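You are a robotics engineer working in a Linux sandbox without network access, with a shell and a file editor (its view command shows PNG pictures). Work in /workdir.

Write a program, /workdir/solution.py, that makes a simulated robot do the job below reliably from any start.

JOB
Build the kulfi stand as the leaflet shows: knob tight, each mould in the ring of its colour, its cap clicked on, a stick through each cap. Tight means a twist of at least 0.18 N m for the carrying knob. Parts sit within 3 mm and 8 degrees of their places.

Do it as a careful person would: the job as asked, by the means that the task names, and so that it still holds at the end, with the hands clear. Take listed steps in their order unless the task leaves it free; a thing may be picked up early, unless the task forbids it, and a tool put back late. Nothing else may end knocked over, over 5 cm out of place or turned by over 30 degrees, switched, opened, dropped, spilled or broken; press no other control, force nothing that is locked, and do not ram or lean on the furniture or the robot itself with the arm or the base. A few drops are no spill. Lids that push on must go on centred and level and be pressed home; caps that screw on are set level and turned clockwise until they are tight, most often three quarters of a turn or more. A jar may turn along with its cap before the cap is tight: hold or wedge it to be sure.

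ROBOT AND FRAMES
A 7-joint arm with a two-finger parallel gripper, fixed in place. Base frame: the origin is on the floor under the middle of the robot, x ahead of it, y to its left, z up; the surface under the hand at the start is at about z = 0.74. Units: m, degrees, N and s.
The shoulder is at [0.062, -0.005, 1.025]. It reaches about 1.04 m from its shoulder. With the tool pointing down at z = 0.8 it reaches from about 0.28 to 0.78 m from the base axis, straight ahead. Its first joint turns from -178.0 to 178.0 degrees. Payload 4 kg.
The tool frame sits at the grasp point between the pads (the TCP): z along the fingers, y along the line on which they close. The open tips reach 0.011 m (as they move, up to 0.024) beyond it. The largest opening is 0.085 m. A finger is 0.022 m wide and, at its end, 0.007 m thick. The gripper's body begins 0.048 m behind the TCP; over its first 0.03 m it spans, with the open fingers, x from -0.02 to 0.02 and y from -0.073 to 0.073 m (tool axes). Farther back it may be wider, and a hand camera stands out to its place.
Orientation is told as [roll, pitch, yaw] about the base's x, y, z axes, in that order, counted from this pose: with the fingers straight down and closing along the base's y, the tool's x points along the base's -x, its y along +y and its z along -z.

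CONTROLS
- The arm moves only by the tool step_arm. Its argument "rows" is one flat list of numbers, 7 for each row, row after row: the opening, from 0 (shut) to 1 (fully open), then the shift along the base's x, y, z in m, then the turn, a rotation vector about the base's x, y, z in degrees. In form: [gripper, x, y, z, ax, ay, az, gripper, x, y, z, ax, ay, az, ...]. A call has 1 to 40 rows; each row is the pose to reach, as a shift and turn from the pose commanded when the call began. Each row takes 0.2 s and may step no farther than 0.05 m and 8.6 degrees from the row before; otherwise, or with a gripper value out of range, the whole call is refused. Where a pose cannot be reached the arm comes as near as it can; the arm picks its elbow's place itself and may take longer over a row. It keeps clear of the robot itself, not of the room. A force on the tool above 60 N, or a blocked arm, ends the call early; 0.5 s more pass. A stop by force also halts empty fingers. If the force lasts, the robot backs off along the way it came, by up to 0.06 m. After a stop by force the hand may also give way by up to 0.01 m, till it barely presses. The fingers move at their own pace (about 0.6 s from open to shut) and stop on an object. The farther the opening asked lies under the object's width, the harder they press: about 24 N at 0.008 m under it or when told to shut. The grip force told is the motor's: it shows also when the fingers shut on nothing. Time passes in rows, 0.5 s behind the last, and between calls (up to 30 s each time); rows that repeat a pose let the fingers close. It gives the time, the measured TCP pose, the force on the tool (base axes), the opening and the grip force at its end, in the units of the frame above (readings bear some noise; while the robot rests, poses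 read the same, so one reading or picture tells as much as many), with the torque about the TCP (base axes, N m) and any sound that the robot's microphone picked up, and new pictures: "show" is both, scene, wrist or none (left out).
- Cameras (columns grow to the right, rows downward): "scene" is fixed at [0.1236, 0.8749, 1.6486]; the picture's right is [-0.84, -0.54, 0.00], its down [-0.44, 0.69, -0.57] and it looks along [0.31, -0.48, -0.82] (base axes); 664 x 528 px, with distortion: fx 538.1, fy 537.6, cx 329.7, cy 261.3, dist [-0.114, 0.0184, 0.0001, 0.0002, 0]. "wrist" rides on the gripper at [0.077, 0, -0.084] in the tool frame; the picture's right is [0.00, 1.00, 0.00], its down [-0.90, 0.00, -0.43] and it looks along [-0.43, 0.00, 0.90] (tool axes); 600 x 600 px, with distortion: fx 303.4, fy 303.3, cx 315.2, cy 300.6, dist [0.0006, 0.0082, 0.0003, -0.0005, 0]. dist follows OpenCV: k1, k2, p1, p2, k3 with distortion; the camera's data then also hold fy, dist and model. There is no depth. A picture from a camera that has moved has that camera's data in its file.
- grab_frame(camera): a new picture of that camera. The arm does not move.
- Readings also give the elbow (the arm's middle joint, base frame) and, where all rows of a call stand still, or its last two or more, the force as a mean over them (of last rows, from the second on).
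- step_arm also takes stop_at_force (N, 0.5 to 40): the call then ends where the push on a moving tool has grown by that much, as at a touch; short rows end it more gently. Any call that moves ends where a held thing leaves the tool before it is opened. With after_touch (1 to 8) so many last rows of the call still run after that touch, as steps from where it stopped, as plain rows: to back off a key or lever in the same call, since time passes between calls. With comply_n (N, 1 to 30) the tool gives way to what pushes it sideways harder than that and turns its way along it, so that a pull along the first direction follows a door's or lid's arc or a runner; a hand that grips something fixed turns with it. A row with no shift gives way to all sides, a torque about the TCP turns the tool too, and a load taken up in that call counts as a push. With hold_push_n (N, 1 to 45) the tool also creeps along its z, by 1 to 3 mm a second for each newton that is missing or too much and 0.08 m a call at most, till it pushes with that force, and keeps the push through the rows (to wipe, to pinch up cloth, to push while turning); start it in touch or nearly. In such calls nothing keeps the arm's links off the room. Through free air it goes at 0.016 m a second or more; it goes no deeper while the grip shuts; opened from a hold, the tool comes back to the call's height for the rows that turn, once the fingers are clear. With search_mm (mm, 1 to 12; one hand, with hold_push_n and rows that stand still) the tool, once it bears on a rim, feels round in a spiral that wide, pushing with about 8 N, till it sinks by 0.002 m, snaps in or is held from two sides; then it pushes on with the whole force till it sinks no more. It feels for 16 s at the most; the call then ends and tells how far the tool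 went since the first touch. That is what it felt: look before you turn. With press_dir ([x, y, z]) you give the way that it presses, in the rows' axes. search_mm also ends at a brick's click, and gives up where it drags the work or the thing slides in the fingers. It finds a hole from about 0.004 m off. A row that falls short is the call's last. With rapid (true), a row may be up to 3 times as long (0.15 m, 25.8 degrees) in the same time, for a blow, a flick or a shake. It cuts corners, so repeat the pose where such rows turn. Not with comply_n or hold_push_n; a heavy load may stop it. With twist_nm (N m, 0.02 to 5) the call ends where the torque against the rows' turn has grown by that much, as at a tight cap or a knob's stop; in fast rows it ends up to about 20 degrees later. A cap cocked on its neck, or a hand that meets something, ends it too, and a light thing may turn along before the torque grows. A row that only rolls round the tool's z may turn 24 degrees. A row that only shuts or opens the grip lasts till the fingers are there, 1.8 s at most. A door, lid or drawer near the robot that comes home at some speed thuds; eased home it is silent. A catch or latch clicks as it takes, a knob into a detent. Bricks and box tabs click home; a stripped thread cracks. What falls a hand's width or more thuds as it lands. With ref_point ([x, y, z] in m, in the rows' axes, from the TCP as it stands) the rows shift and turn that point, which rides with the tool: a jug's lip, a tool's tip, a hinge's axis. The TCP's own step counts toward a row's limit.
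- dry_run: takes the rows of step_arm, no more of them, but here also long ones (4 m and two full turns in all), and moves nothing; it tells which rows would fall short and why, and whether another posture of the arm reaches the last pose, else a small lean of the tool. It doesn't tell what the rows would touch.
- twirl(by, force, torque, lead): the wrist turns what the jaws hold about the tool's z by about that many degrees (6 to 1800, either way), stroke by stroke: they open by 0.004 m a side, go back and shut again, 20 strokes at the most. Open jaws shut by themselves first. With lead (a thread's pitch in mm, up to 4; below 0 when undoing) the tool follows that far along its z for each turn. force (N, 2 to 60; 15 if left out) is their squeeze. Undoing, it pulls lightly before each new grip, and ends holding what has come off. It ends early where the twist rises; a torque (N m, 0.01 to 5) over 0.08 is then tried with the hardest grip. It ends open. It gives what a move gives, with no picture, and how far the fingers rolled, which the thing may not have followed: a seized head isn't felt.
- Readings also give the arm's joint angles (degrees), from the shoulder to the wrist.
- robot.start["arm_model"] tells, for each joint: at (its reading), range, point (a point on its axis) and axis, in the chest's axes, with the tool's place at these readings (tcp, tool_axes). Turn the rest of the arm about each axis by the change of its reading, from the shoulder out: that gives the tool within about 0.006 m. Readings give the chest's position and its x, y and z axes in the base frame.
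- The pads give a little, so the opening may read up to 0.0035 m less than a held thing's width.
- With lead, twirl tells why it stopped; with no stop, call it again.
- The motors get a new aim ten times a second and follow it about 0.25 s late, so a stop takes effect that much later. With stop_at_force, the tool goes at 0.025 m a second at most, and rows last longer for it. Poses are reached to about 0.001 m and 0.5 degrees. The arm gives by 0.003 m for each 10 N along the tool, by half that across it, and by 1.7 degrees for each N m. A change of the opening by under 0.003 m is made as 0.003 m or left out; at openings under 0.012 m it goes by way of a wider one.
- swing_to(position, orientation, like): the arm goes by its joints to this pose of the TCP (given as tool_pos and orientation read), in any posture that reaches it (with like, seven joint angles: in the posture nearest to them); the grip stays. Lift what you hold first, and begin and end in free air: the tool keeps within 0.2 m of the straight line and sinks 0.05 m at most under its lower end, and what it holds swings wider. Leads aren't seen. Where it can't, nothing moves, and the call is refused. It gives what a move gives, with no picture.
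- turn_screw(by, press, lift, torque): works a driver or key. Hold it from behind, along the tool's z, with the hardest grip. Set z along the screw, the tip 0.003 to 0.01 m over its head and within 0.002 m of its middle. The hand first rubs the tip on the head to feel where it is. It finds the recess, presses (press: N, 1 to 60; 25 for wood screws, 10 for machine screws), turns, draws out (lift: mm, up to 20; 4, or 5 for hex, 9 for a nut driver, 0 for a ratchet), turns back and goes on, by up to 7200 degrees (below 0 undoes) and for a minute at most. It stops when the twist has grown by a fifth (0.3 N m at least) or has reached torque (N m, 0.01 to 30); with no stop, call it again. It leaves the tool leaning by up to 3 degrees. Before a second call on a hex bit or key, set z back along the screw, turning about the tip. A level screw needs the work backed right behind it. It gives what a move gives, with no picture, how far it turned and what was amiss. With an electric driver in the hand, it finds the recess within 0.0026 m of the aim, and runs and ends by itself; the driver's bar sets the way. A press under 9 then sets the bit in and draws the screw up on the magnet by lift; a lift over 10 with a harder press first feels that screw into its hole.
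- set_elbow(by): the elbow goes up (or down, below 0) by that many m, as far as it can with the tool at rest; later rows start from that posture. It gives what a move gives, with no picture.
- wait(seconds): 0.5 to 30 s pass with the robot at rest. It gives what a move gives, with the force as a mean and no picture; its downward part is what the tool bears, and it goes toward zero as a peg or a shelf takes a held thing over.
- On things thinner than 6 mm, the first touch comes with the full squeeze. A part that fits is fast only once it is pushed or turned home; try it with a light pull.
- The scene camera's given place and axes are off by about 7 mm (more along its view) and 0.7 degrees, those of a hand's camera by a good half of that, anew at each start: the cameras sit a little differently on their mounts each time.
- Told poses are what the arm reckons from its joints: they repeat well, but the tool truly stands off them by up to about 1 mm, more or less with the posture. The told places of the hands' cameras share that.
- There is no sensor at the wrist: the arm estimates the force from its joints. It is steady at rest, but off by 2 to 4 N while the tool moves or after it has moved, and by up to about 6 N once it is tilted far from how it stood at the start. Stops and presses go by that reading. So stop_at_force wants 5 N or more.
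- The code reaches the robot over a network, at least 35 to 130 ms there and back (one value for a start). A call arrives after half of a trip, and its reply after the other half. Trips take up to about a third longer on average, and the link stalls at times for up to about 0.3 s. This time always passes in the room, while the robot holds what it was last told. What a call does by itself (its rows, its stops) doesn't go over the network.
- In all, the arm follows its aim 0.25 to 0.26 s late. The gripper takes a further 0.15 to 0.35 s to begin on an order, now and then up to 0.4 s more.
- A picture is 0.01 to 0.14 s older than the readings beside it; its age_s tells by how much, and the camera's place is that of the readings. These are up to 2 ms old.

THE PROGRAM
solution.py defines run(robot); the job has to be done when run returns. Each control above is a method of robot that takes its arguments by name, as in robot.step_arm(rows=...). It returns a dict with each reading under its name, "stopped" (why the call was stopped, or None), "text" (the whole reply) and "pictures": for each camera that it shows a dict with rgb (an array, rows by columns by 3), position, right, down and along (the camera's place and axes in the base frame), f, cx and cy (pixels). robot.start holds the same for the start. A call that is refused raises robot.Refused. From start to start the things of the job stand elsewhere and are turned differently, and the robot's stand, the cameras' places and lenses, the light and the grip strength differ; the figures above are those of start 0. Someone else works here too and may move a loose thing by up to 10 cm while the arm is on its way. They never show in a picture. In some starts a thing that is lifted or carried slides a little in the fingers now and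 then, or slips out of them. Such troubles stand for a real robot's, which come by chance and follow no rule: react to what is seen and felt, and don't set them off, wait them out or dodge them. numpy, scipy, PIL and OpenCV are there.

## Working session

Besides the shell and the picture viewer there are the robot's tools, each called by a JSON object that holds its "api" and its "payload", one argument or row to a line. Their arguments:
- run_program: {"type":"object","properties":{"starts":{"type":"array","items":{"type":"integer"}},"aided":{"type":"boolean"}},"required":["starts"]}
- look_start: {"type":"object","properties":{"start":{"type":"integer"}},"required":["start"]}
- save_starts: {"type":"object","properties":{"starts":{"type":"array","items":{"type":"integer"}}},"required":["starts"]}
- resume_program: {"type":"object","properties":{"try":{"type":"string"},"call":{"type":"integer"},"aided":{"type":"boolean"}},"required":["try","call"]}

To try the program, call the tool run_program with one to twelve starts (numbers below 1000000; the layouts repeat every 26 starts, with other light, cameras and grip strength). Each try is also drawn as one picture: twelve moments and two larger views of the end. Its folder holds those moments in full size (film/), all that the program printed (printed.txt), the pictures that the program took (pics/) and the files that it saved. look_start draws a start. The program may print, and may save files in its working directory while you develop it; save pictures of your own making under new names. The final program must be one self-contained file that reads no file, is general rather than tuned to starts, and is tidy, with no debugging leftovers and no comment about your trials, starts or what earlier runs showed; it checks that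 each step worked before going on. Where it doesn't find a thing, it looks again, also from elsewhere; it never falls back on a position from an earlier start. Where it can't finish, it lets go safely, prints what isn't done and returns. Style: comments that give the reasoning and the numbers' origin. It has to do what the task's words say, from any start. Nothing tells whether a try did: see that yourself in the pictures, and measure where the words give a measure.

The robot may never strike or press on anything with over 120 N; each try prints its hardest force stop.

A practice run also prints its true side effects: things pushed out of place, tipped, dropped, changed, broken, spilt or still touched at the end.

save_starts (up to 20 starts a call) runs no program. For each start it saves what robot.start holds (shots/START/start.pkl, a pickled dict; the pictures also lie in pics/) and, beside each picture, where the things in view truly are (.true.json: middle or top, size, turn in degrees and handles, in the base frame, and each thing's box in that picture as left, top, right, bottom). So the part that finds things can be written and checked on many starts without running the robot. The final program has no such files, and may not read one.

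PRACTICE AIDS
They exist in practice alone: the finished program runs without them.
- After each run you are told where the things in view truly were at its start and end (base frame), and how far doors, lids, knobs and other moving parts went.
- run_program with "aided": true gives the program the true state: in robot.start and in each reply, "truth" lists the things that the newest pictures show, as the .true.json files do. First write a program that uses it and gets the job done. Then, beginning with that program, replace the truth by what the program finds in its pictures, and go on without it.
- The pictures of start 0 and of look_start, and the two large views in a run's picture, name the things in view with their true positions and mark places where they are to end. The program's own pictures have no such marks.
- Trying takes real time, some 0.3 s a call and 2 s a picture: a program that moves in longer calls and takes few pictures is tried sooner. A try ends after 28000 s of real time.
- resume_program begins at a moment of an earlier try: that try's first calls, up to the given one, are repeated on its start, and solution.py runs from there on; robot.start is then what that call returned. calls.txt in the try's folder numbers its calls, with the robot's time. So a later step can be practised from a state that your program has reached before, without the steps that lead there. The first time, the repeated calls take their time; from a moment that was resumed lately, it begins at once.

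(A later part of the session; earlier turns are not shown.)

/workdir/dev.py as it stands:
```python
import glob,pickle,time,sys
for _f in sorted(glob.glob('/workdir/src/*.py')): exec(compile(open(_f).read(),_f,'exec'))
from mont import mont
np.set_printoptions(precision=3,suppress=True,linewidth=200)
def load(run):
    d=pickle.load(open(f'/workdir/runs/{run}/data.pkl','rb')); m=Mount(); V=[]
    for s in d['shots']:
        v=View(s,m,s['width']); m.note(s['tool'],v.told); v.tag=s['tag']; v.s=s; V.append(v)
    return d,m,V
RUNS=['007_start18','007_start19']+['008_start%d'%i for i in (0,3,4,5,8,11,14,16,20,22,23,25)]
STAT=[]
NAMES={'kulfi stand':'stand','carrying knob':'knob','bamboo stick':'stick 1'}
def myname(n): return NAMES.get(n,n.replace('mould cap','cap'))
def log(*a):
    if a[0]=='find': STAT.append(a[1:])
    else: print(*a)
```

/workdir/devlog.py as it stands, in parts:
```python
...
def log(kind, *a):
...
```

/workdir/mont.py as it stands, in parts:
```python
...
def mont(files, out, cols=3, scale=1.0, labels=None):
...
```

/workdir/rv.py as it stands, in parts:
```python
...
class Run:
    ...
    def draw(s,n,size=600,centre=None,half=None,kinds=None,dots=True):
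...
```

{"api": "run_program", "payload": {
  "starts": [0,1,2,4,6,7],
  "aided": true
}}

```text
start 0: the program ran to its end; ended at 1511 s after 585 calls; force stops 0; side effects: kulfi knob is still touched; kulfi yellow is still touched; picture: runs/010_start0/film.png
truly, at the start (base frame, m): kulfi stand middle [0.628, 0.313, 0.806], turned -90.0 degrees; drip dish middle [0.705, 0.505, 0.759], turned -90.0 degrees; holder plate middle [0.493, 0.656, 0.765], turned -154.0 degrees; spacer tube middle [0.57, 0.181, 0.771], turned -17.0 degrees; red mould middle [0.715, 0.017, 0.786], turned -90.0 degrees; bamboo stick middle [0.53, 0.157, 0.812], turned -90.0 degrees; yellow mould middle [0.501, 0.008, 0.786], turned -6.0 degrees; bamboo stick middle [0.53, 0.122, 0.812], turned -90.0 degrees; green mould middle [0.814, 0.052, 0.776], turned -56.0 degrees; bamboo stick middle [0.53, 0.087, 0.812], turned -90.0 degrees; blue mould middle [0.715, 0.087, 0.786], turned -90.0 degrees; bamboo stick middle [0.53, 0.052, 0.812], turned -90.0 degrees; carrying knob middle [0.483, 0.138, 0.766], turned -63.0 degrees; red mould cap middle [0.641, 0.161, 0.76], turned -94.0 degrees; yellow mould cap middle [0.802, -0.099, 0.75], turned -114.0 degrees; green mould cap middle [0.63, 0.087, 0.76], turned -90.0 degrees
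truly, at the end (base frame, m): kulfi stand middle [0.618, 0.295, 0.833], turned 95.0 degrees; drip dish middle [0.598, 0.287, 0.791], turned -179.0 degrees; holder plate middle [0.618, 0.295, 0.834], turned 94.0 degrees; red mould middle [0.641, 0.328, 0.797], turned 0.0 degrees; bamboo stick middle [0.42, 0.014, 0.812], turned -84.0 degrees; yellow mould middle [0.611, 0.315, 0.89], turned -24.0 degrees; bamboo stick middle [0.43, -0.02, 0.813], turned -83.0 degrees; bamboo stick middle [0.441, -0.052, 0.813], turned -68.0 degrees; blue mould middle [0.582, 0.257, 0.839], turned -63.0 degrees; bamboo stick middle [0.455, -0.084, 0.812], turned -67.0 degrees; carrying knob middle [0.648, 0.306, 0.895], turned 100.0 degrees; red mould cap middle [0.525, 0.063, 0.76], turned -76.0 degrees; yellow mould cap middle [0.802, -0.099, 0.75], turned -114.0 degrees; green mould cap middle [0.537, -0.011, 0.76], turned -72.0 degrees; blue mould cap middle [0.559, -0.078, 0.76], turned -72.0 degrees; kulfi leaflet middle [0.88, 0.31, 0.873], turned -90.0 degrees
EXC Refused('row 1 steps farther than a row can; nothing moved')

start 1: the program ran to its end; ended at 1587 s after 681 calls; force stops 0; side effects: none; picture: runs/010_start1/film.png
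truly, at the start (base frame, m): kulfi stand middle [0.646, 0.208, 0.806], turned -89.0 degrees; drip dish middle [0.703, 0.415, 0.759], turned -91.0 degrees; holder plate middle [0.518, 0.573, 0.764], turned 87.0 degrees; spacer tube middle [0.544, -0.104, 0.771], turned -9.0 degrees; red mould middle [0.715, -0.083, 0.786], turned -90.0 degrees; bamboo stick middle [0.53, 0.057, 0.812], turned -90.0 degrees; yellow mould middle [0.666, 0.053, 0.786], turned 119.0 degrees; bamboo stick middle [0.53, 0.022, 0.812], turned -90.0 degrees; green mould middle [0.666, -0.155, 0.786], turned -180.0 degrees; bamboo stick middle [0.53, -0.013, 0.812], turned -90.0 degrees; blue mould middle [0.715, -0.013, 0.786], turned -90.0 degrees; bamboo stick middle [0.53, -0.048, 0.812], turned -90.0 degrees; carrying knob middle [0.495, -0.165, 0.766], turned 64.0 degrees; red mould cap middle [0.598, 0.051, 0.76], turned -179.0 degrees; yellow mould cap middle [0.794, -0.114, 0.75], turned -10.0 degrees; green mould cap middle [0.63, -0.013, 0.76], turned -90.0 degrees
truly, at the end (base frame, m): kulfi stand middle [0.606, -0.081, 0.833], turned 126.0 degrees; drip dish middle [0.6, -0.08, 0.786], turned -144.0 degrees; holder plate middle [0.607, -0.081, 0.834], turned 125.0 degrees; spacer tube middle [0.611, -0.083, 0.865], turned -160.0 degrees; red mould middle [0.738, -0.121, 0.766], turned -106.0 degrees; bamboo stick middle [0.47, -0.031, 0.812], turned -85.0 degrees; yellow mould middle [0.65, 0.023, 0.778], turned 143.0 degrees; bamboo stick middle [0.479, -0.065, 0.812], turned -68.0 degrees; green mould middle [0.684, -0.272, 0.758], turned -167.0 degrees; bamboo stick middle [0.489, -0.099, 0.812], turned -63.0 degrees; blue mould middle [0.761, -0.06, 0.758], turned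 24.0 degrees; bamboo stick middle [0.498, -0.132, 0.812], turned -58.0 degrees; carrying knob middle [0.616, -0.084, 0.909], turned -129.0 degrees; red mould cap middle [0.548, -0.016, 0.76], turned -169.0 degrees; yellow mould cap middle [0.798, -0.113, 0.75], turned -12.0 degrees; blue mould cap middle [0.671, -0.154, 0.76], turned 173.0 degrees
EXC Setback('the knob could not be put in')

start 2: the program ran to its end; ended at 954 s after 374 calls; force stops 0; side effects: kulfi tube is still touched; picture: runs/010_start2/film.png
truly, at the start (base frame, m): kulfi stand middle [0.657, 0.247, 0.806], turned -87.0 degrees; drip dish middle [0.702, 0.465, 0.759], turned -89.0 degrees; holder plate middle [0.534, 0.533, 0.767], turned -89.0 degrees; spacer tube middle [0.495, -0.058, 0.771], turned -145.0 degrees; red mould middle [0.715, -0.033, 0.786], turned -90.0 degrees; bamboo stick middle [0.53, 0.107, 0.812], turned -90.0 degrees; yellow mould middle [0.715, 0.107, 0.786], turned -90.0 degrees; bamboo stick middle [0.53, 0.072, 0.812], turned -90.0 degrees; green mould middle [0.673, -0.115, 0.786], turned 40.0 degrees; bamboo stick middle [0.53, 0.037, 0.812], turned -90.0 degrees; blue mould middle [0.715, 0.037, 0.786], turned -90.0 degrees; bamboo stick middle [0.53, 0.002, 0.812], turned -90.0 degrees; carrying knob middle [0.485, 0.016, 0.766], turned -143.0 degrees; red mould cap middle [0.607, 0.103, 0.76], turned 172.0 degrees; yellow mould cap middle [0.805, -0.119, 0.75], turned -146.0 degrees; green mould cap middle [0.63, 0.037, 0.76], turned -90.0 degrees
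truly, at the end (base frame, m): kulfi stand middle [0.633, 0.241, 0.806], turned -81.0 degrees; drip dish middle [0.633, 0.241, 0.759], turned 9.0 degrees; holder plate middle [0.633, 0.241, 0.807], turned -81.0 degrees; spacer tube middle [0.632, 0.24, 0.881], turned -128.0 degrees; red mould middle [0.715, -0.033, 0.786], turned -90.0 degrees; bamboo stick middle [0.53, 0.107, 0.812], turned -90.0 degrees; yellow mould middle [0.715, 0.107, 0.786], turned -90.0 degrees; bamboo stick middle [0.53, 0.072, 0.812], turned -90.0 degrees; green mould middle [0.673, -0.115, 0.786], turned 40.0 degrees; bamboo stick middle [0.53, 0.037, 0.812], turned -90.0 degrees; blue mould middle [0.715, 0.037, 0.786], turned -90.0 degrees; bamboo stick middle [0.53, 0.002, 0.812], turned -90.0 degrees; carrying knob middle [0.485, 0.016, 0.766], turned -143.0 degrees; red mould cap middle [0.607, 0.103, 0.76], turned 172.0 degrees; yellow mould cap middle [0.805, -0.119, 0.75], turned -146.0 degrees; green mould cap middle [0.63, 0.037, 0.76], turned -90.0 degrees
EXC Setback('the spacer tube could not be put in')

start 4: the program ran to its end; ended at 160 s after 51 calls; force stops 0; side effects: kulfi dish is still touched; picture: runs/010_start4/film.png
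truly, at the start (base frame, m): kulfi stand middle [0.66, 0.215, 0.806], turned -90.0 degrees; drip dish middle [0.705, 0.405, 0.759], turned -90.0 degrees; holder plate middle [0.511, 0.481, 0.767], turned 101.0 degrees; spacer tube middle [0.518, 0.093, 0.771], turned -109.0 degrees; red mould middle [0.715, -0.083, 0.786], turned -90.0 degrees; bamboo stick middle [0.53, 0.057, 0.812], turned -90.0 degrees; yellow mould middle [0.567, 0.064, 0.786], turned 93.0 degrees; bamboo stick middle [0.53, 0.022, 0.812], turned -90.0 degrees; green mould middle [0.791, -0.063, 0.776], turned -37.0 degrees; bamboo stick middle [0.53, -0.013, 0.812], turned -90.0 degrees; blue mould middle [0.512, -0.104, 0.786], turned -177.0 degrees; bamboo stick middle [0.53, -0.048, 0.812], turned -90.0 degrees; carrying knob middle [0.571, -0.175, 0.766], turned 105.0 degrees; red mould cap middle [0.636, 0.075, 0.76], turned 114.0 degrees; yellow mould cap middle [0.654, -0.184, 0.76], turned 173.0 degrees; green mould cap middle [0.63, -0.013, 0.76], turned -90.0 degrees
truly, at the end (base frame, m): kulfi stand middle [0.659, 0.215, 0.806], turned -90.0 degrees; drip dish middle [0.66, 0.216, 0.811], turned 1.0 degrees; holder plate middle [0.511, 0.481, 0.767], turned 101.0 degrees; spacer tube middle [0.518, 0.093, 0.771], turned -109.0 degrees; red mould middle [0.715, -0.083, 0.786], turned -90.0 degrees; bamboo stick middle [0.53, 0.057, 0.812], turned -90.0 degrees; yellow mould middle [0.567, 0.064, 0.786], turned 93.0 degrees; bamboo stick middle [0.53, 0.022, 0.812], turned -90.0 degrees; green mould middle [0.791, -0.063, 0.776], turned -37.0 degrees; bamboo stick middle [0.53, -0.013, 0.812], turned -90.0 degrees; blue mould middle [0.512, -0.104, 0.786], turned -177.0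 degrees; bamboo stick middle [0.53, -0.048, 0.812], turned -90.0 degrees; carrying knob middle [0.571, -0.175, 0.766], turned 105.0 degrees; red mould cap middle [0.636, 0.075, 0.76], turned 114.0 degrees; yellow mould cap middle [0.654, -0.184, 0.76], turned 173.0 degrees; green mould cap middle [0.63, -0.013, 0.76], turned -90.0 degrees
EXC Refused('row 1 steps farther than a row can; nothing moved')

start 6: the program ran to its end; ended at 884 s after 323 calls; force stops 0; side effects: kulfi tube is still touched; picture: runs/010_start6/film.png
truly, at the start (base frame, m): kulfi stand middle [0.662, 0.263, 0.806], turned -4.0 degrees; drip dish middle [0.706, 0.459, 0.759], turned -91.0 degrees; holder plate middle [0.51, 0.548, 0.767], turned 114.0 degrees; spacer tube middle [0.69, -0.082, 0.771], turned 167.0 degrees; red mould middle [0.715, -0.033, 0.786], turned -90.0 degrees; bamboo stick middle [0.53, 0.107, 0.812], turned -90.0 degrees; yellow mould middle [0.572, 0.094, 0.786], turned 93.0 degrees; bamboo stick middle [0.53, 0.072, 0.812], turned -90.0 degrees; green mould middle [0.797, -0.031, 0.776], turned 126.0 degrees; bamboo stick middle [0.53, 0.037, 0.812], turned -90.0 degrees; blue mould middle [0.715, 0.037, 0.786], turned -90.0 degrees; bamboo stick middle [0.53, 0.002, 0.812], turned -90.0 degrees; carrying knob middle [0.534, -0.138, 0.766], turned -123.0 degrees; red mould cap middle [0.63, 0.107, 0.76], turned -90.0 degrees; yellow mould cap middle [0.801, -0.109, 0.75], turned 111.0 degrees; green mould cap middle [0.49, -0.062, 0.76], turned 4.0 degrees
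truly, at the end (base frame, m): kulfi stand middle [0.657, 0.258, 0.806], turned -6.0 degrees; drip dish middle [0.657, 0.258, 0.759], turned -3.0 degrees; holder plate middle [0.657, 0.258, 0.807], turned -96.0 degrees; spacer tube middle [0.657, 0.258, 0.882], turned 176.0 degrees; red mould middle [0.715, -0.033, 0.786], turned -90.0 degrees; bamboo stick middle [0.53, 0.107, 0.812], turned -90.0 degrees; yellow mould middle [0.572, 0.094, 0.786], turned 93.0 degrees; bamboo stick middle [0.53, 0.072, 0.812], turned -90.0 degrees; green mould middle [0.797, -0.031, 0.776], turned 126.0 degrees; bamboo stick middle [0.53, 0.037, 0.812], turned -90.0 degrees; blue mould middle [0.715, 0.037, 0.786], turned -90.0 degrees; bamboo stick middle [0.53, 0.002, 0.812], turned -90.0 degrees; carrying knob middle [0.534, -0.138, 0.766], turned -123.0 degrees; red mould cap middle [0.63, 0.107, 0.76], turned -90.0 degrees; yellow mould cap middle [0.801, -0.109, 0.75], turned 111.0 degrees; green mould cap middle [0.49, -0.062, 0.76], turned 4.0 degrees
EXC Setback('the spacer tube could not be put in')

start 7: the program ran to its end; ended at 740 s after 294 calls; force stops 0; side effects: kulfi plate is still touched; picture: runs/010_start7/film.png
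truly, at the start (base frame, m): kulfi stand middle [0.676, 0.31, 0.806], turned -89.0 degrees; drip dish middle [0.755, 0.505, 0.759], turned -90.0 degrees; holder plate middle [0.546, 0.534, 0.767], turned -140.0 degrees; spacer tube middle [0.698, 0.187, 0.771], turned 166.0 degrees; red mould middle [0.765, 0.017, 0.786], turned -90.0 degrees; bamboo stick middle [0.58, 0.157, 0.812], turned -90.0 degrees; yellow mould middle [0.765, 0.157, 0.786], turned -90.0 degrees; bamboo stick middle [0.58, 0.122, 0.812], turned -90.0 degrees; green mould middle [0.838, -0.078, 0.776], turned -148.0 degrees; bamboo stick middle [0.58, 0.087, 0.812], turned -90.0 degrees; blue mould middle [0.765, 0.087, 0.786], turned -90.0 degrees; bamboo stick middle [0.58, 0.052, 0.812], turned -90.0 degrees; carrying knob middle [0.603, -0.082, 0.766], turned -159.0 degrees; red mould cap middle [0.634, 0.16, 0.76], turned 83.0 degrees; yellow mould cap middle [0.688, -0.087, 0.76], turned -149.0 degrees; green mould cap middle [0.703, 0.109, 0.76], turned 16.0 degrees
truly, at the end (base frame, m): kulfi stand middle [0.661, 0.299, 0.806], turned -90.0 degrees; drip dish middle [0.661, 0.299, 0.759], turned 0.0 degrees; holder plate middle [0.662, 0.299, 0.825], turned -92.0 degrees; spacer tube middle [0.698, 0.187, 0.771], turned 166.0 degrees; red mould middle [0.765, 0.017, 0.786], turned -90.0 degrees; bamboo stick middle [0.58, 0.157, 0.812], turned -90.0 degrees; yellow mould middle [0.765, 0.157, 0.786], turned -90.0 degrees; bamboo stick middle [0.58, 0.122, 0.812], turned -90.0 degrees; green mould middle [0.838, -0.078, 0.776], turned -148.0 degrees; bamboo stick middle [0.58, 0.087, 0.812], turned -90.0 degrees; blue mould middle [0.765, 0.087, 0.786], turned -90.0 degrees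; bamboo stick middle [0.58, 0.052, 0.812], turned -90.0 degrees; carrying knob middle [0.603, -0.082, 0.766], turned -159.0 degrees; red mould cap middle [0.634, 0.16, 0.76], turned 83.0 degrees; yellow mould cap middle [0.688, -0.087, 0.76], turned -149.0 degrees; green mould cap middle [0.703, 0.109, 0.76], turned 16.0 degrees
EXC Setback('the holder plate could not be put in')
```

```bash
cd /workdir && cat > lg.sh <<'E'
#!/bin/bash
# lg.sh start from-pattern lines
d=$(ls -d /workdir/runs/*_start$1 | tail -1); grep -v " find \|call [0-9]* stopped in row [0-9]*: FORCE$" $d/log.txt | sed 's/  */ /g' | grep -m1 -A${3:-40} -- "$2" | cut -c1-${4:-150}
E
chmod +x lg.sh; ./lg.sh 6 "== drip" 120
```

```text
 67.7 == drip dish final cost 5.0 slant -38 w 28/42 tcp [-8. 0. 35.] call 26
 113.4 close pic 11 [-0. 0.3 0. 0. 0. 0.5] sup 0.78/0.78 seen 1.0 err [-0.5 0.4 1.3] tilt 0.0/0 0.93
 115.5 close pic 12 [-0. 0.1 0.2 0. 0. 0.2] sup 0.73/0.73 seen 1.9 err [-0.5 0.5 1.4] tilt 0.0/0 0.92
 117.3 at grasp [-0.35 -0.51 -0.4 ] F [-1. -0.2 -0.4]
 118.7 closed 28.0 29.2 F [-0.8 -0.4 -0.3]
 134.0 held pic 13 [ 0.2 -0.4 -0.4 -0. 0.1 0. ] sup 0.61/0.58 seen 0.8 err [-0.7 0.1 1.3] tilt 0.2/0
 134.0 stand pic 13 [-0.4 0.7 -0.1 0. 0. 0. ] sup 0.65/0.67 seen 0.6 err [-0. 0.4 -1.3] tilt 0.0/0
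 136.3 held pic 14 [-0. -0.1 0. -0. -0. -0. ] sup 0.63/0.63 seen 0.9 err [ 0. -0.3 1. ] tilt 0.2/0
 136.3 stand pic 14 [ 0.1 0.7 -0.6 0. 0. 0. ] sup 0.58/0.55 seen 0.9 err [ 0. 1.1 -1.8] tilt 0.0/0
 141.4 lowered 71.0 [-0.52 0.14 70.38] F [-1.1 0.4 -2.2]
 142.2 held pic 15 [ 0. 0. -0.1 -0. 0. -0. ] sup 0.60/0.59 seen 0.9 err [-0.2 0.2 0.9] tilt 0.2/0
 142.2 stand pic 15 [0.2 0.6 0.2 0. 0. 0. ] sup 0.48/0.54 seen 0.6 err [ 0.3 1.6 -1.6] tilt 0.0/0
 145.5 lowered 54.0 [ 0.34 -0.39 54.1 ] F [ 0.2 -0.8 -2.2]
 146.2 held pic 16 [ 0. 0. -0. -0. -0. -0.] sup 0.60/0.60 seen 0.9 err [-0.5 0.3 0.3] tilt 0.3/0
 146.2 stand pic 16 [0. 0.1 0. 0. 0. 0. ] sup 0.46/0.52 seen 0.8 err [ 0.3 1.7 -1.6] tilt 0.0/0
 149.0 lowered -5.0 [ 0.01 -1.1 49.22] F [-0.4 -2.6 -2.3]
 151.7 lowered -5.0 [ 0.51 -1.3 36.02] F [-2.3 -3.6 -2. ]
 171.5 call 47 the tool went since the first touch: [-0.0017, -0.0002, -0.0018]
 171.5 searched [-1.09 -1.1 0. ] 3.02 F [-5.1 -3.9 9.9]
 174.2 lowered -5.0 [ 0.5 -0.1 3.52] F [-2. -2.9 -0.4]
 176.8 held pic 17 [ 0.4 0.3 -0. 0.8 1.8 -0.1] sup 0.54/0.32 seen 0.8 err [-0.3 0.2 -0.4] tilt 2.0/0
 176.8 stand pic 17 [-1.2 0.7 0.6 0. 0. 0. ] sup 0.46/0.22 seen 0.4 err [ 0.1 2.4 -0.9] tilt 0.0/0
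 179.8 lowered -5.0 [ 0.33 -1.05 48.84] F [-2.2 -0.5 0.3]
 181.8 lowered -5.0 [ 0.33 -0.55 49.64] F [-1.9 -0.9 0.4]
 190.8 call 54 the tool went since the first touch: [-0.0005, -0.0019, -0.048]|stopped in row 3: it sank and bears again, or is held from two sides
 190.8 searched [-0.27 -2.25 0. ] 1.64 F [-1.6 -1.2 1. ]
 192.7 lowered -5.0 [-0.1 0.3 2.04] F [-0.6 -1.1 1. ]
 196.4 stand pic 18 [ 0.1 0.4 -0.2 0. 0. 0. ] sup 0.52/0.54 seen 1.5 err [ 0.2 2.8 -1.2] tilt 0.0/0
 196.4 placed [-1.7 0.2 2.2] err [-0.1 2. -1.3] tilt 0.4/0 0.49
 196.4 == holder plate final cost 2.2 slant -8 w 26/40 tcp [-0. 0. 31.] call 58
 205.2 close pic 19 [-0.2 0.2 0.3 0. 0. 0. ] sup 0.95/0.95 seen 0.9 err [-0.5 -0.4 0.6] tilt 0.0/0 0.99
 207.3 close pic 20 [-0. 0. 0.1 0. 0. -0. ] sup 0.93/0.93 seen 1.7 err [-0.5 -0.4 0.7] tilt 0.0/0 1.0
 209.4 at grasp [ 0.25 -0.28 0.39] F [-1.5 -0.1 -0.5]
 210.8 closed 26.0 27.1 F [-1.4 -0.1 -0.7]
 222.6 held pic 21 [-0.3 -0. -2.9 -0.1 -0.2 -3.9] sup 0.87/0.31 seen 0.7 err [0.2 0.1 0.5] tilt 0.3/0
 222.6 stand pic 21 [-0.1 -3.1 -0.1 0. 0. 0. ] sup 0.63/0.47 seen 1.0 err [ 0.2 -0.4 -1.3] tilt 0.0/0
 225.6 held pic 22 [ 0. -0. 0. 0. 0. -0.] sup 0.88/0.88 seen 0.7 err [0.3 0.2 0. ] tilt 0.4/0
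 225.6 stand pic 22 [ 0. -0. -0.4 0. 0. 0. ] sup 0.61/0.60 seen 1.1 err [ 0.2 -0.4 -1.8] tilt 0.0/0
 229.2 lowered 64.5 [-0.44 -0.05 63.45] F [-1.1 -0.4 -0.2]
 229.9 held pic 23 [-0. -0. 0. 0. 0. -0.] sup 0.87/0.87 seen 0.7 err [-0.2 -0.3 0.8] tilt 0.4/0
 229.9 stand pic 23 [ 0.6 -1.9 0. 0. 0. 0. ] sup 0.86/0.43 seen 0.1 err [ 0.8 -2.3 -1.7] tilt 0.0/0
 234.4 lowered 21.0 [-0.06 0.37 20.64] F [-0.2 2.6 0.4]
 235.2 held pic 24 [-0. 0.1 0.1 0. 0.2 0. ] sup 0.80/0.80 seen 0.7 err [0.1 0. 0.3] tilt 0.0/0
 235.2 stand pic 24 [ 0.1 -0.2 0. 0. 0. 0. ] sup 0.68/0.68 seen 0.3 err [ 0.9 -2.5 -1.7] tilt 0.0/0
 238.4 lowered -5.0 [ 0.69 0.24 16.99] F [-0.7 1.9 0.2]
 240.5 lowered -5.0 [-0.31 0.84 16.99] F [-1.6 2.9 0.5]
 244.0 call 78 the tool went since the first touch: [-0.0002, 0.0016, -0.0148]|stopped in row 3: it sank and bears again, or is held from two sides
 244.0 searched [-0.51 2.34 0. ] 2.29 F [-1.3 -0.5 -0.4]
 246.1 lowered -5.0 [-0.1 0.1 2.39] F [-1.4 -1. -1.7]
 249.6 stand pic 25 [-0.2 -0.4 -0.5 0. 0. -0.5] sup 0.78/0.79 seen 1.1 err [ 0.7 -2.8 -2.2] tilt 0.0/0
 249.6 placed [2.5 0.6 2.4] err [ 0.2 -0.3 0.3] tilt 0.2/1 0.8
 249.6 == holder plate final cost 2.4 slant 0 w 26/40 tcp [ 0. 0. 36.] call 82
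 259.5 close pic 26 [ 0.2 0.3 0.2 -0.8 0.6 -0.2] sup 0.95/0.95 seen 0.9 err [ 0.4 -0. 0.5] tilt 0.8/1 0.99
 261.7 close pic 27 [-0. -0. 0.1 -0.1 0.1 0. ] sup 0.92/0.92 seen 1.6 err [ 0.4 -0. 0.6] tilt 0.9/1 1.0
 263.6 at grasp [ 0.79 -0.08 0.06] F [-2.6 0.3 -1.5]
 265.1 closed 26.0 27.0 F [-2.4 0.6 -0.9]
 270.9 held pic 28 [-0. 0.7 0.2 0.4 0.4 0.1] sup 0.86/0.86 seen 0.7 err [-0.5 -0.3 0.6] tilt 0.7/1
 270.9 stand pic 28 [0.2 0.4 0.2 0. 0. 0. ] sup 0.56/0.61 seen 1.0 err [ 0.9 -2.4 -2. ] tilt 0.0/0
 274.0 held pic 29 [ 0.1 0. 0. -0. 0. -0. ] sup 0.87/0.87 seen 0.7 err [ 0.1 0.3 -0.1] tilt 0.3/0
 274.0 stand pic 29 [0. 0.2 0.1 0. 0. 0. ] sup 0.57/0.61 seen 1.0 err [ 0.9 -2.2 -1.9] tilt 0.0/0
 277.3 lowered 64.5 [ 0.53 0.01 63.92] F [-0.4 0.7 -0.9]
 278.1 held pic 30 [-0. 0. 0. -0. -0. -0.] sup 0.87/0.87 seen 0.7 err [ 0.4 -0.2 0.5] tilt 0.2/0
 278.1 stand pic 30 [0. 0. 0. 0. 0. 0.] sup 0.00/0.00 seen 0.0 err [ 0.9 -2.2 -1.9] tilt 0.0/0
 278.1 SETBACK the stand is not where it was F [-0.4 0.7 -0.9]
 279.4 around stand F [-0.4 0.7 -0.9]
 296.0 held pic 35 [-0.1 0. 0.1 -0. 0.1 -0. ] sup 0.90/0.90 seen 0.7 err [-0.3 -0.4 0.2] tilt 19.4/19
 301.0 held pic 36 [ 0. -0. -0. 0.1 -0. 0. ] sup 0.88/0.88 seen 0.7 err [-0.3 -0.6 -0. ] tilt 0.4/0
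 301.0 stand pic 36 [-0.3 0. 0.1 0. 0. 0. ] sup 0.56/0.56 seen 1.0 err [ 0.7 1.5 -0. ] tilt 0.4/0
 304.0 held pic 37 [ 0.1 -0. -0.1 -0. -0. 0. ] sup 0.87/0.87 seen 0.7 err [ 0.1 -0.2 0.6] tilt 0.3/0
 304.0 stand pic 37 [-0.2 -0. 0.1 0. 0. 0. ] sup 0.57/0.56 seen 1.0 err [0.5 1.5 0. ] tilt 0.4/0
 307.3 lowered 64.5 [-0.25 0.11 64.33] F [-0.6 0.2 -1.8]
 308.1 held pic 38 [-0. 0. -0. 0. -0.1 -0. ] sup 0.87/0.87 seen 0.7 err [ 0.6 -0. 0.5] tilt 0.5/0
 308.1 stand pic 38 [0. 0. 0. 0. 0. 0.] sup 0.00/0.00 seen 0.0 err [0.5 1.5 0. ] tilt 0.4/0
 312.5 lowered 21.0 [ 0.27 -0.96 21.81] F [-0.5 -4.1 -0.2]
 313.3 held pic 39 [-0.1 -0. 0.1 0.1 -0.6 -0. ] sup 0.85/0.85 seen 0.7 err [0.5 0.1 0.2] tilt 0.9/1
 313.3 stand pic 39 [-0.1 -2.1 -0.1 0. 0. 0. ] sup 0.66/0.51 seen 0.2 err [ 0.4 -0.6 -0. ] tilt 0.4/0
 317.5 lowered -5.0 [-0.43 -0.08 4.85] F [-1.6 -1.2 -2.5]
 319.7 lowered -5.0 [0.27 0.22 2.35] F [-1.5 -1.8 -2.3]
 323.2 stand pic 40 [-0.1 -0.6 -1. 0. 0. 0.8] sup 0.73/0.74 seen 1.1 err [ 0.3 -1.2 -1. ] tilt 0.4/0
 323.2 placed [0.7 0.3 1.9] err [0. 0.4 1.1] tilt 0.2/1 0.88
 323.2 == spacer tube final cost 1.6 slant 0 w 18/32 tcp [ 0. 0. 38.] call 122
 333.9 close pic 41 [ 0.3 -0.1 -0.1 0. 0. 0. ] sup 0.71/0.71 seen 1.0 err [0.5 0.7 1.2] tilt 0.0/0 0.95
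 336.0 close pic 42 [-0.1 0. -0.4 0. 0. 0. ] sup 0.66/0.66 seen 1.9 err [0.4 0.8 0.8] tilt 0.0/0 0.98
 339.1 at grasp [-0.41 -0.27 0.08] F [-0.2 0.2 -0.2]
 340.6 closed 16.8 26.0 F [-0.6 0.5 0.5]
 349.0 held pic 43 [-0.7 -0.2 3.6 0.3 -1.7 0. ] sup 0.77/0.43 seen 0.4 err [1.5 2.4 4.3] tilt 1.9/0
 349.0 stand pic 43 [-0.2 -0.1 -0.3 0. 0. 0. ] sup 0.90/0.90 seen 1.1 err [ 0.1 -1.4 -1.3] tilt 0.4/0
 351.3 held pic 44 [-0.1 -0.1 0.1 -0.2 -0. 0. ] sup 0.77/0.77 seen 0.4 err [0.5 2.1 3.8] tilt 0.2/2
 351.3 stand pic 44 [-0.1 -0.1 -0.1 0. 0. 0. ] sup 0.90/0.90 seen 2.2 err [ 0. -1.4 -1.4] tilt 0.4/0
 354.8 lowered 45.7 [ 0.75 0.87 46.43] F [ 0.7 1.7 -0.3]
 355.5 held pic 45 [ 0. 0. -0. 0. 0.3 0. ] sup 0.73/0.75 seen 0.4 err [0.6 1.7 4.4] tilt 0.5/2
 355.5 stand pic 45 [ 0. -0. 0. 0. 0. -0.] sup 0.90/0.90 seen 1.9 err [ 0. -1.4 -1.3] tilt 0.4/0
 358.2 lowered -5.0 [ 0.6 0.87 46.27] F [ 0.7 2.3 -0.4]
 360.2 lowered -5.0 [ 0.2 1.17 46.37] F [-0.4 0.6 0.5]
 381.2 call 140 the tool went since the first touch: [0.0015, 0.0006, -0.0005]
 381.2 searched [2.4 3.57 0. ] 5.07 F [-9. -2.1 6.7]
 383.7 lowered -5.0 [ 0.1 -0.8 5.07] F [ 0.5 0.5 -0.2]
 386.1 held pic 46 [ 0.3 0. 0.2 0. -1. 0. ] sup 0.73/0.72 seen 0.4 err [1.2 1.8 3.8] tilt 1.3/0
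 386.1 stand pic 46 [ 0.8 0.1 -0.2 0. 0. 1.8] sup 0.89/0.89 seen 0.8 err [-0.2 -1.3 -1.5] tilt 0.4/0
 390.6 lowered -5.0 [ 0.64 2.42 10.21] F [ 0.2 2.4 -1. ]
 392.6 lowered -5.0 [0.64 1.82 5.41] F [-3. 0.5 0.9]
 400.7 call 147 the tool went since the first touch: [0.0009, 0.0005, -0.0001]|stopped in row 3: it sank and bears again, or is held from two sides
 400.7 searched [1.54 2.32 0. ] 5.31 F [-0.8 0.5 0. ]
 402.3 lowered -5.0 [-0.3 0. 5.41] F [-1.2 -0.2 0.4]
 403.9 SETBACK the spacer tube does not go in F [-2.3 0.5 -0.5]
 405.7 held pic 47 [-0.1 0. 0.3 0.2 -1.2 0. ] sup 0.76/0.77 seen 0.4 err [0.9 1.9 3.4] tilt 1.3/0
 412.2 held pic 48 [-0.3 -0. 0.4 -0.2 -0.5 0. ] sup 0.76/0.75 seen 0.4 err [ 1.6 -0.4 4.3] tilt 0.2/2
 412.2 stand pic 48 [ 0.2 0.4 -0. 0. 0. -0.3] sup 0.85/0.85 seen 1.1 err [ 0. -0.9 -1.5] tilt 0.4/0
 414.5 held pic 49 [-0.2 0. 0.4 0. 0. 0. ] sup 0.77/0.78 seen 0.4 err [ 2.5 -0.9 4.8] tilt 0.2/2
 414.5 stand pic 49 [ 0.1 -0. 0. 0. 0. -0.1] sup 0.84/0.85 seen 2.1 err [ 0.1 -1. -1.5] tilt 0.4/0
 418.2 lowered 45.7 [ 0.64 -0.42 47.1 ] F [-0.5 -0.1 1.4]
 418.9 held pic 50 [ 0. 0. -0.1 0.1 0.3 0. ] sup 0.69/0.69 seen 0.3 err [ 2.7 -0.7 4.4] tilt 0.3/2
 418.9 stand pic 50 [0.1 0. 0. 0. 0. 0.1] sup 0.87/0.87 seen 1.8 err [ 0.2 -1. -1.5] tilt 0.4/0
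 421.1 lowered -5.0 [ 0.57 -0.06 42.47] F [ 1.8 0.9 -2.5]
 424.1 lowered -5.0 [ 1.47 -0.76 24.77] F [ 1.6 -0.7 -2.5]
 443.5 call 161 the tool went since the first touch: [0.0007, -0.001, -0.0005]
 443.5 searched [ 2.77 -1.66 0. ] 5.97 F [ 5.9 -5.9 5.5]
 446.0 lowered -5.0 [-0.1 0.3 5.97] F [-0.4 -1.3 -0.3]
 448.4 held pic 51 [ 0.6 0.1 -3.2 -0.3 -0.4 0. ] sup 0.69/0.42 seen 0.3 err [ 0.8 -0.2 0.8] tilt 0.5/0
 448.4 stand pic 51 [ 0.4 -0.6 -0.1 0. 0. -1.1] sup 0.91/0.91 seen 0.8 err [-0.4 -0.6 -1.6] tilt 0.4/0
 453.2 lowered -5.0 [ 0.86 -0.24 3.46] F [ 0.4 -0.9 0.6]
```

```bash
cd /workdir && ./lg.sh 1 "== knob" 52 170; echo; ./lg.sh 0 "== knob" 44 170 | grep -v "stand pic"
```

```text
 369.1 == knob final cost 0.9 slant 0 w 33/47 tcp [ 0. 0. 36.] call 136
 376.4 close pic 44 [-0.2 0.7 0.4 0. 0. 0. ] sup 0.67/0.69 seen 1.0 err [-1.2 0.4 -1.9] tilt 0.0/0 0.87
 378.6 close pic 45 [ 0.4 -0.1 1.6 0. 0. 0. ] sup 0.65/0.65 seen 2.0 err [-0.8 0.3 -0.2] tilt 0.0/0 0.93
 380.9 at grasp [-0.01 0.41 -0.73] F [ 0.4 -1.1 1.4]
 382.3 closed 33.6 20.3 F [ 0.6 -1. 1.5]
 390.9 held pic 46 [ 0.5 -0.4 0. -0.1 0.4 0. ] sup 0.61/0.61 seen 0.7 err [-0.2 -0.8 -0.5] tilt 0.7/0
 390.9 stand pic 46 [ 0.1 0.2 -0.1 0. 0. 0. ] sup 0.83/0.82 seen 1.7 err [-0.4 2. -1.7] tilt 1.6/0
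 393.1 held pic 47 [ 0. -0.1 0. -0.1 0.2 0. ] sup 0.61/0.61 seen 0.7 err [-0.5 -0.3 -0.1] tilt 0.4/0
 393.1 stand pic 47 [-0. -0.1 0. 0. 0. 0. ] sup 0.83/0.83 seen 3.2 err [-0.4 1.9 -1.7] tilt 1.6/0
 396.5 lowered -5.0 [-1.27 -1.02 9.15] F [-2.7 -2.3 1.6]
 401.0 call 152 stopped in row 11: the torque grew by the amount asked
 401.0 z 161.8 F [ 0.1 -1.4 1.4] T [-0.01 0.1 0.03] w 33.6 31 45 8.3
 410.2 z 146.7 F [-5.1 -4.7 18.4] T [-0.25 0.41 0.09] w 33.3 39 38
 412.8 z 146.7 F [ 1. -0.1 0.3] T [-0.2 0.19 0.05] w 41.2
 424.1 z 124.1 F [-7.9 -1.7 20.1] T [0.05 0.06 0.07] w 31.5 39 38
 426.8 z 124.0 F [ 1. -0.2 0.9] T [-0.21 0.21 0.06] w 41.6
 435.7 SETBACK the knob is not in the fingers F [-1.8 2. 2. ]
 439.4 around knob F [ 0.5 0. -0.3]
 454.7 == knob final cost 1.0 slant 0 w 33/47 tcp [ 0. 0. 36.] call 176
 461.2 close pic 52 [ 0.3 -0.3 -0. -0.2 -0.3 0. ] sup 0.72/0.72 seen 1.0 err [ 0.3 -0.5 -0.7] tilt 0.3/0 0.84
 463.4 close pic 53 [ 0.1 0.2 0.9 0.1 -0.9 0. ] sup 0.65/0.67 seen 2.0 err [ 0.4 -0.4 0.2] tilt 0.6/0 0.92
 465.8 at grasp [-0.49 0.61 -0.55] F [ 0.4 -0.4 0.8]
 467.1 closed 34.0 20.8 F [ 1.2 -0.9 1. ]
 471.8 TRUTH moved kulfi stand [0.643, 0.206, 0.806] [0.642, 0.207, 0.84] 1 pic 54
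 471.8 TRUTH moved drip dish [0.644, 0.206, 0.759] [0.642, 0.207, 0.792] 1 pic 54
 471.8 TRUTH moved holder plate [0.643, 0.206, 0.807] [0.642, 0.208, 0.841] 1 pic 54
 471.8 TRUTH moved spacer tube [0.644, 0.206, 0.839] [0.642, 0.207, 0.872] 1 pic 54
 471.8 held pic 54 [-0.1 -0.7 -0.2 -0.9 -0.2 0. ] sup 0.57/0.60 seen 0.7 err [ 0.8 -0.4 0.7] tilt 0.7/1
 471.8 stand pic 54 [-7.6 -1.6 0.1 0. 0. -7.1] sup 0.27/0.19 seen 1.7 err [ -7. -0.7 -35.6] tilt 1.6/1
 471.8 SETBACK the stand is not where it was F [ 0.8 0.4 -13.2]
 473.1 around stand F [ 0.6 0.4 -13. ]
 478.9 TRUTH moved kulfi stand [0.642, 0.207, 0.84] [0.498, 0.113, 0.923] 15 pic 55
 478.9 TRUTH moved drip dish [0.642, 0.207, 0.792] [0.496, 0.126, 0.877] 15 pic 55
 478.9 TRUTH moved holder plate [0.642, 0.208, 0.841] [0.498, 0.113, 0.924] 15 pic 55
 478.9 TRUTH moved spacer tube [0.642, 0.207, 0.872] [0.501, 0.105, 0.954] 15 pic 55
 482.9 TRUTH moved kulfi stand [0.498, 0.113, 0.923] [0.586, 0.156, 0.939] 3 pic 56
 482.9 TRUTH moved drip dish [0.496, 0.126, 0.877] [0.585, 0.159, 0.892] 3 pic 56
 482.9 TRUTH moved holder plate [0.498, 0.113, 0.924] [0.585, 0.156, 0.94] 3 pic 56
 482.9 TRUTH moved spacer tube [0.501, 0.105, 0.954] [0.586, 0.154, 0.971] 3 pic 56
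 485.2 TRUTH moved kulfi stand [0.586, 0.156, 0.939] [0.567, 0.206, 0.939] 4 pic 57
 485.2 TRUTH moved drip dish [0.585, 0.159, 0.892] [0.568, 0.204, 0.891] 4 pic 57
 485.2 TRUTH moved holder plate [0.585, 0.156, 0.94] [0.566, 0.207, 0.939] 5 pic 57
 485.2 TRUTH moved spacer tube [0.586, 0.154, 0.971] [0.566, 0.209, 0.97] 5 pic 57
 488.4 TRUTH moved kulfi stand [0.567, 0.206, 0.939] [0.47, 0.192, 0.918] 10 pic 58
 488.4 TRUTH moved drip dish [0.568, 0.204, 0.891] [0.473, 0.185, 0.871] 10 pic 58
 488.4 TRUTH moved holder plate [0.566, 0.207, 0.939] [0.47, 0.193, 0.919] 11 pic 58
 488.4 TRUTH moved spacer tube [0.566, 0.209, 0.97] [0.468, 0.197, 0.95] 11 pic 58
 488.4 gone pic 58 [ 0. 0. -0.1 0. 0. 0. ] sup 0.49/0.49 seen 4.0 err [ 0.7 0.1 -1.7] tilt 0.0/0 0.540045766590389 red cap
 488.4 gone pic 58 [-0.3 -0.3 -0.2 0. 0.5 0. ] sup 0.33/0.33 seen 3.0 err [ 0.3 -0.6 -0.7] tilt 0.5/1 0.23857868020304568 stick for the yellow cap
 499.3 call 199 heard: thud|stopped in row 27: the held thing left the tool
 499.3 SETBACK the arm stopped short (stopped in row 27: the held thing left the tool; the commanded pose is now the measured one) F [ 0.3 -0.8 -0.6]
 503.6 around stand F [-0.2 -0.2 -0.7]
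 510.5 TRUTH moved kulfi stand [0.47, 0.192, 0.918] [0.606, -0.081, 0.833] 8 pic 59

 307.4 == knob final cost 1.4 slant 4 w 33/47 tcp [-1. 0. 36.] call 110
 315.4 close pic 39 [ 0.4 -0. 0.2 0. 0. 0. ] sup 0.46/0.45 seen 1.0 err [ 0.5 -0.2 0.1] tilt 0.0/0 0.99
 317.6 close pic 40 [0. 0.2 0.4 0. 0. 0. ] sup 0.51/0.52 seen 2.0 err [ 0.5 -0. 0.6] tilt 0.0/0 0.98
 320.1 at grasp [ 0.21 -0.36 0.13] F [0.9 1.3 1.2]
 321.5 closed 33.7 22.3 F [1.7 0.7 0.6]
 329.2 held pic 41 [ 0.6 0.4 -0. -0.1 0.1 0. ] sup 0.66/0.67 seen 0.7 err [-0.1 -0.3 0.4] tilt 0.4/1
 331.6 held pic 42 [-0. 0. 0. -0.1 0.2 0. ] sup 0.66/0.66 seen 0.7 err [ 0.2 -0.1 1.1] tilt 0.1/1
 335.3 lowered -5.0 [-0.35 0.07 9.02] F [1.5 0.8 1.9]
 345.4 z 163.3 F [-6.1 -0.6 15.7] T [-0.36 0.31 0.06] w 33.7 31 149 7.7
 354.1 z 157.3 F [-0.2 1. 0.8] T [-0.15 0.06 -0.06] w 33.7
 357.2 call 132 stopped in row 5: the torque grew by the amount asked
 357.2 z 157.2 F [0.1 2.2 0.2] T [-0.18 0.1 -0.03] w 33.7 31 13 1.6
 368.9 z 151.4 F [-5.5 -3.9 19.8] T [-0.01 0.23 0.11] w 33.3 39 38
 371.6 z 151.4 F [0. 0.8 0.3] T [-0.01 0.08 0.07] w 41.1
 381.9 z 149.3 F [-8.9 -3.1 20.1] T [-0.48 0.33 0.05] w 33.3 39 38
 384.5 z 149.3 F [ 0.5 2.7 -0.2] T [-0.41 0.1 -0.01] w 40.8
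 393.2 z 141.3 F [-5.6 0.3 0.4] T [-0.2 0.14 -0.03] w 33.3
 398.1 call 145 stopped in row 13: the torque grew by the amount asked
 398.1 z 140.8 F [-0.5 1.4 -0.3] T [-0.24 -0.03 0.03] w 33.3 31 52 -14.8
 407.3 z 123.9 F [-2.6 -0.9 20.1] T [-0.48 0.05 0.13] w 31.3 39 38
 409.8 z 123.8 F [0.7 0.6 1.2] T [-0.07 0.12 0.06] w 41.1
 420.4 z 123.6 F [-8.7 -3.8 20.9] T [-0.3 0.22 0.04] w 31.6 39 38
 423.0 z 123.7 F [ 0.5 1.8 -1.1] T [-0.27 0.17 -0.02] w 41.1
 432.6 SETBACK the knob is not in the fingers F [-7.8 0.5 2.9]
 437.1 around knob F [-0.8 1.5 -0.6]
 452.9 == knob final cost 1.0 slant 0 w 33/47 tcp [ 0. 0. 36.] call 169
 460.6 close pic 47 [-0.3 -0.1 0.1 -0.2 0.5 0. ] sup 0.80/0.80 seen 1.0 err [-0. -0.5 -0.6] tilt 0.4/0 0.52
 462.9 close pic 48 [ 0.6 0.3 1.4 0.3 -0.8 0. ] sup 0.71/0.71 seen 2.0 err [ 0.6 -0.2 0.8] tilt 1.2/0 0.77
 465.3 at grasp [-0.72 -0.37 -0.53] F [0.2 1.5 0.8]
 466.7 closed 34.0 22.2 F [0.5 1.3 0.4]
 471.2 TRUTH moved kulfi stand [0.629, 0.313, 0.806] [0.626, 0.311, 0.841] 1 pic 49
 471.2 TRUTH moved drip dish [0.629, 0.313, 0.759] [0.626, 0.31, 0.793] 1 pic 49
 471.2 TRUTH moved holder plate [0.628, 0.313, 0.807] [0.626, 0.311, 0.842] 1 pic 49
 471.2 TRUTH moved spacer tube [0.629, 0.313, 0.838] [0.627, 0.311, 0.873] 1 pic 49
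 471.2 held pic 49 [-0.2 0.3 0.5 -0.3 1.1 0. ] sup 0.66/0.66 seen 0.7 err [ 2.1 -0.1 1.4] tilt 1.4/1
 471.2 SETBACK the stand is not where it was F [ 0.4 1.3 -14. ]
 472.6 around stand F [ 0.3 1.3 -14.1]
 477.7 TRUTH moved kulfi stand [0.626, 0.311, 0.841] [0.508, 0.201, 0.926] 17 pic 50
 477.7 TRUTH moved drip dish [0.626, 0.31, 0.793] [0.507, 0.215, 0.88] 17 pic 50
 477.7 TRUTH moved holder plate [0.626, 0.311, 0.842] [0.508, 0.2, 0.927] 18 pic 50
 477.7 TRUTH moved spacer tube [0.627, 0.311, 0.873] [0.509, 0.192, 0.956] 19 pic 50
 477.7 TRUTH moved yellow mould [0.501, 0.008, 0.786] [0.501, 0.002, 0.786] 0 pic 50
```

```bash
cd /workdir && export OMP_NUM_THREADS=1 OPENBLAS_NUM_THREADS=1 && python - <<'E'
from rv import *
R=Run('6')
mont([R.draw(43,400,half=30,kinds=['held']),R.draw(43,400,half=30,kinds=['held'],dots=False),R.draw(51,400,half=30,kinds=['held']),R.draw(14,400),R.draw(18,400),R.draw(21,400)],'v/a.png',3)
E
grep -B8 -A1 "Refused" runs/010_start4/log.txt | cut -c1-160 | tail -16
```

```text
    ~~~~~^^^^^^^^^^^^^^^^^^^^
  File "solution.py", line 227, in call
    self.reply = getattr(self.robot, control)(**arguments)
                 ~~~~~~~~~~~~~~~~~~~~~~~~~~~~^^^^^^^^^^^^^
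           ~~~~~~~~~~~~^^
Refused: row 1 steps farther than a row can; nothing moved
```

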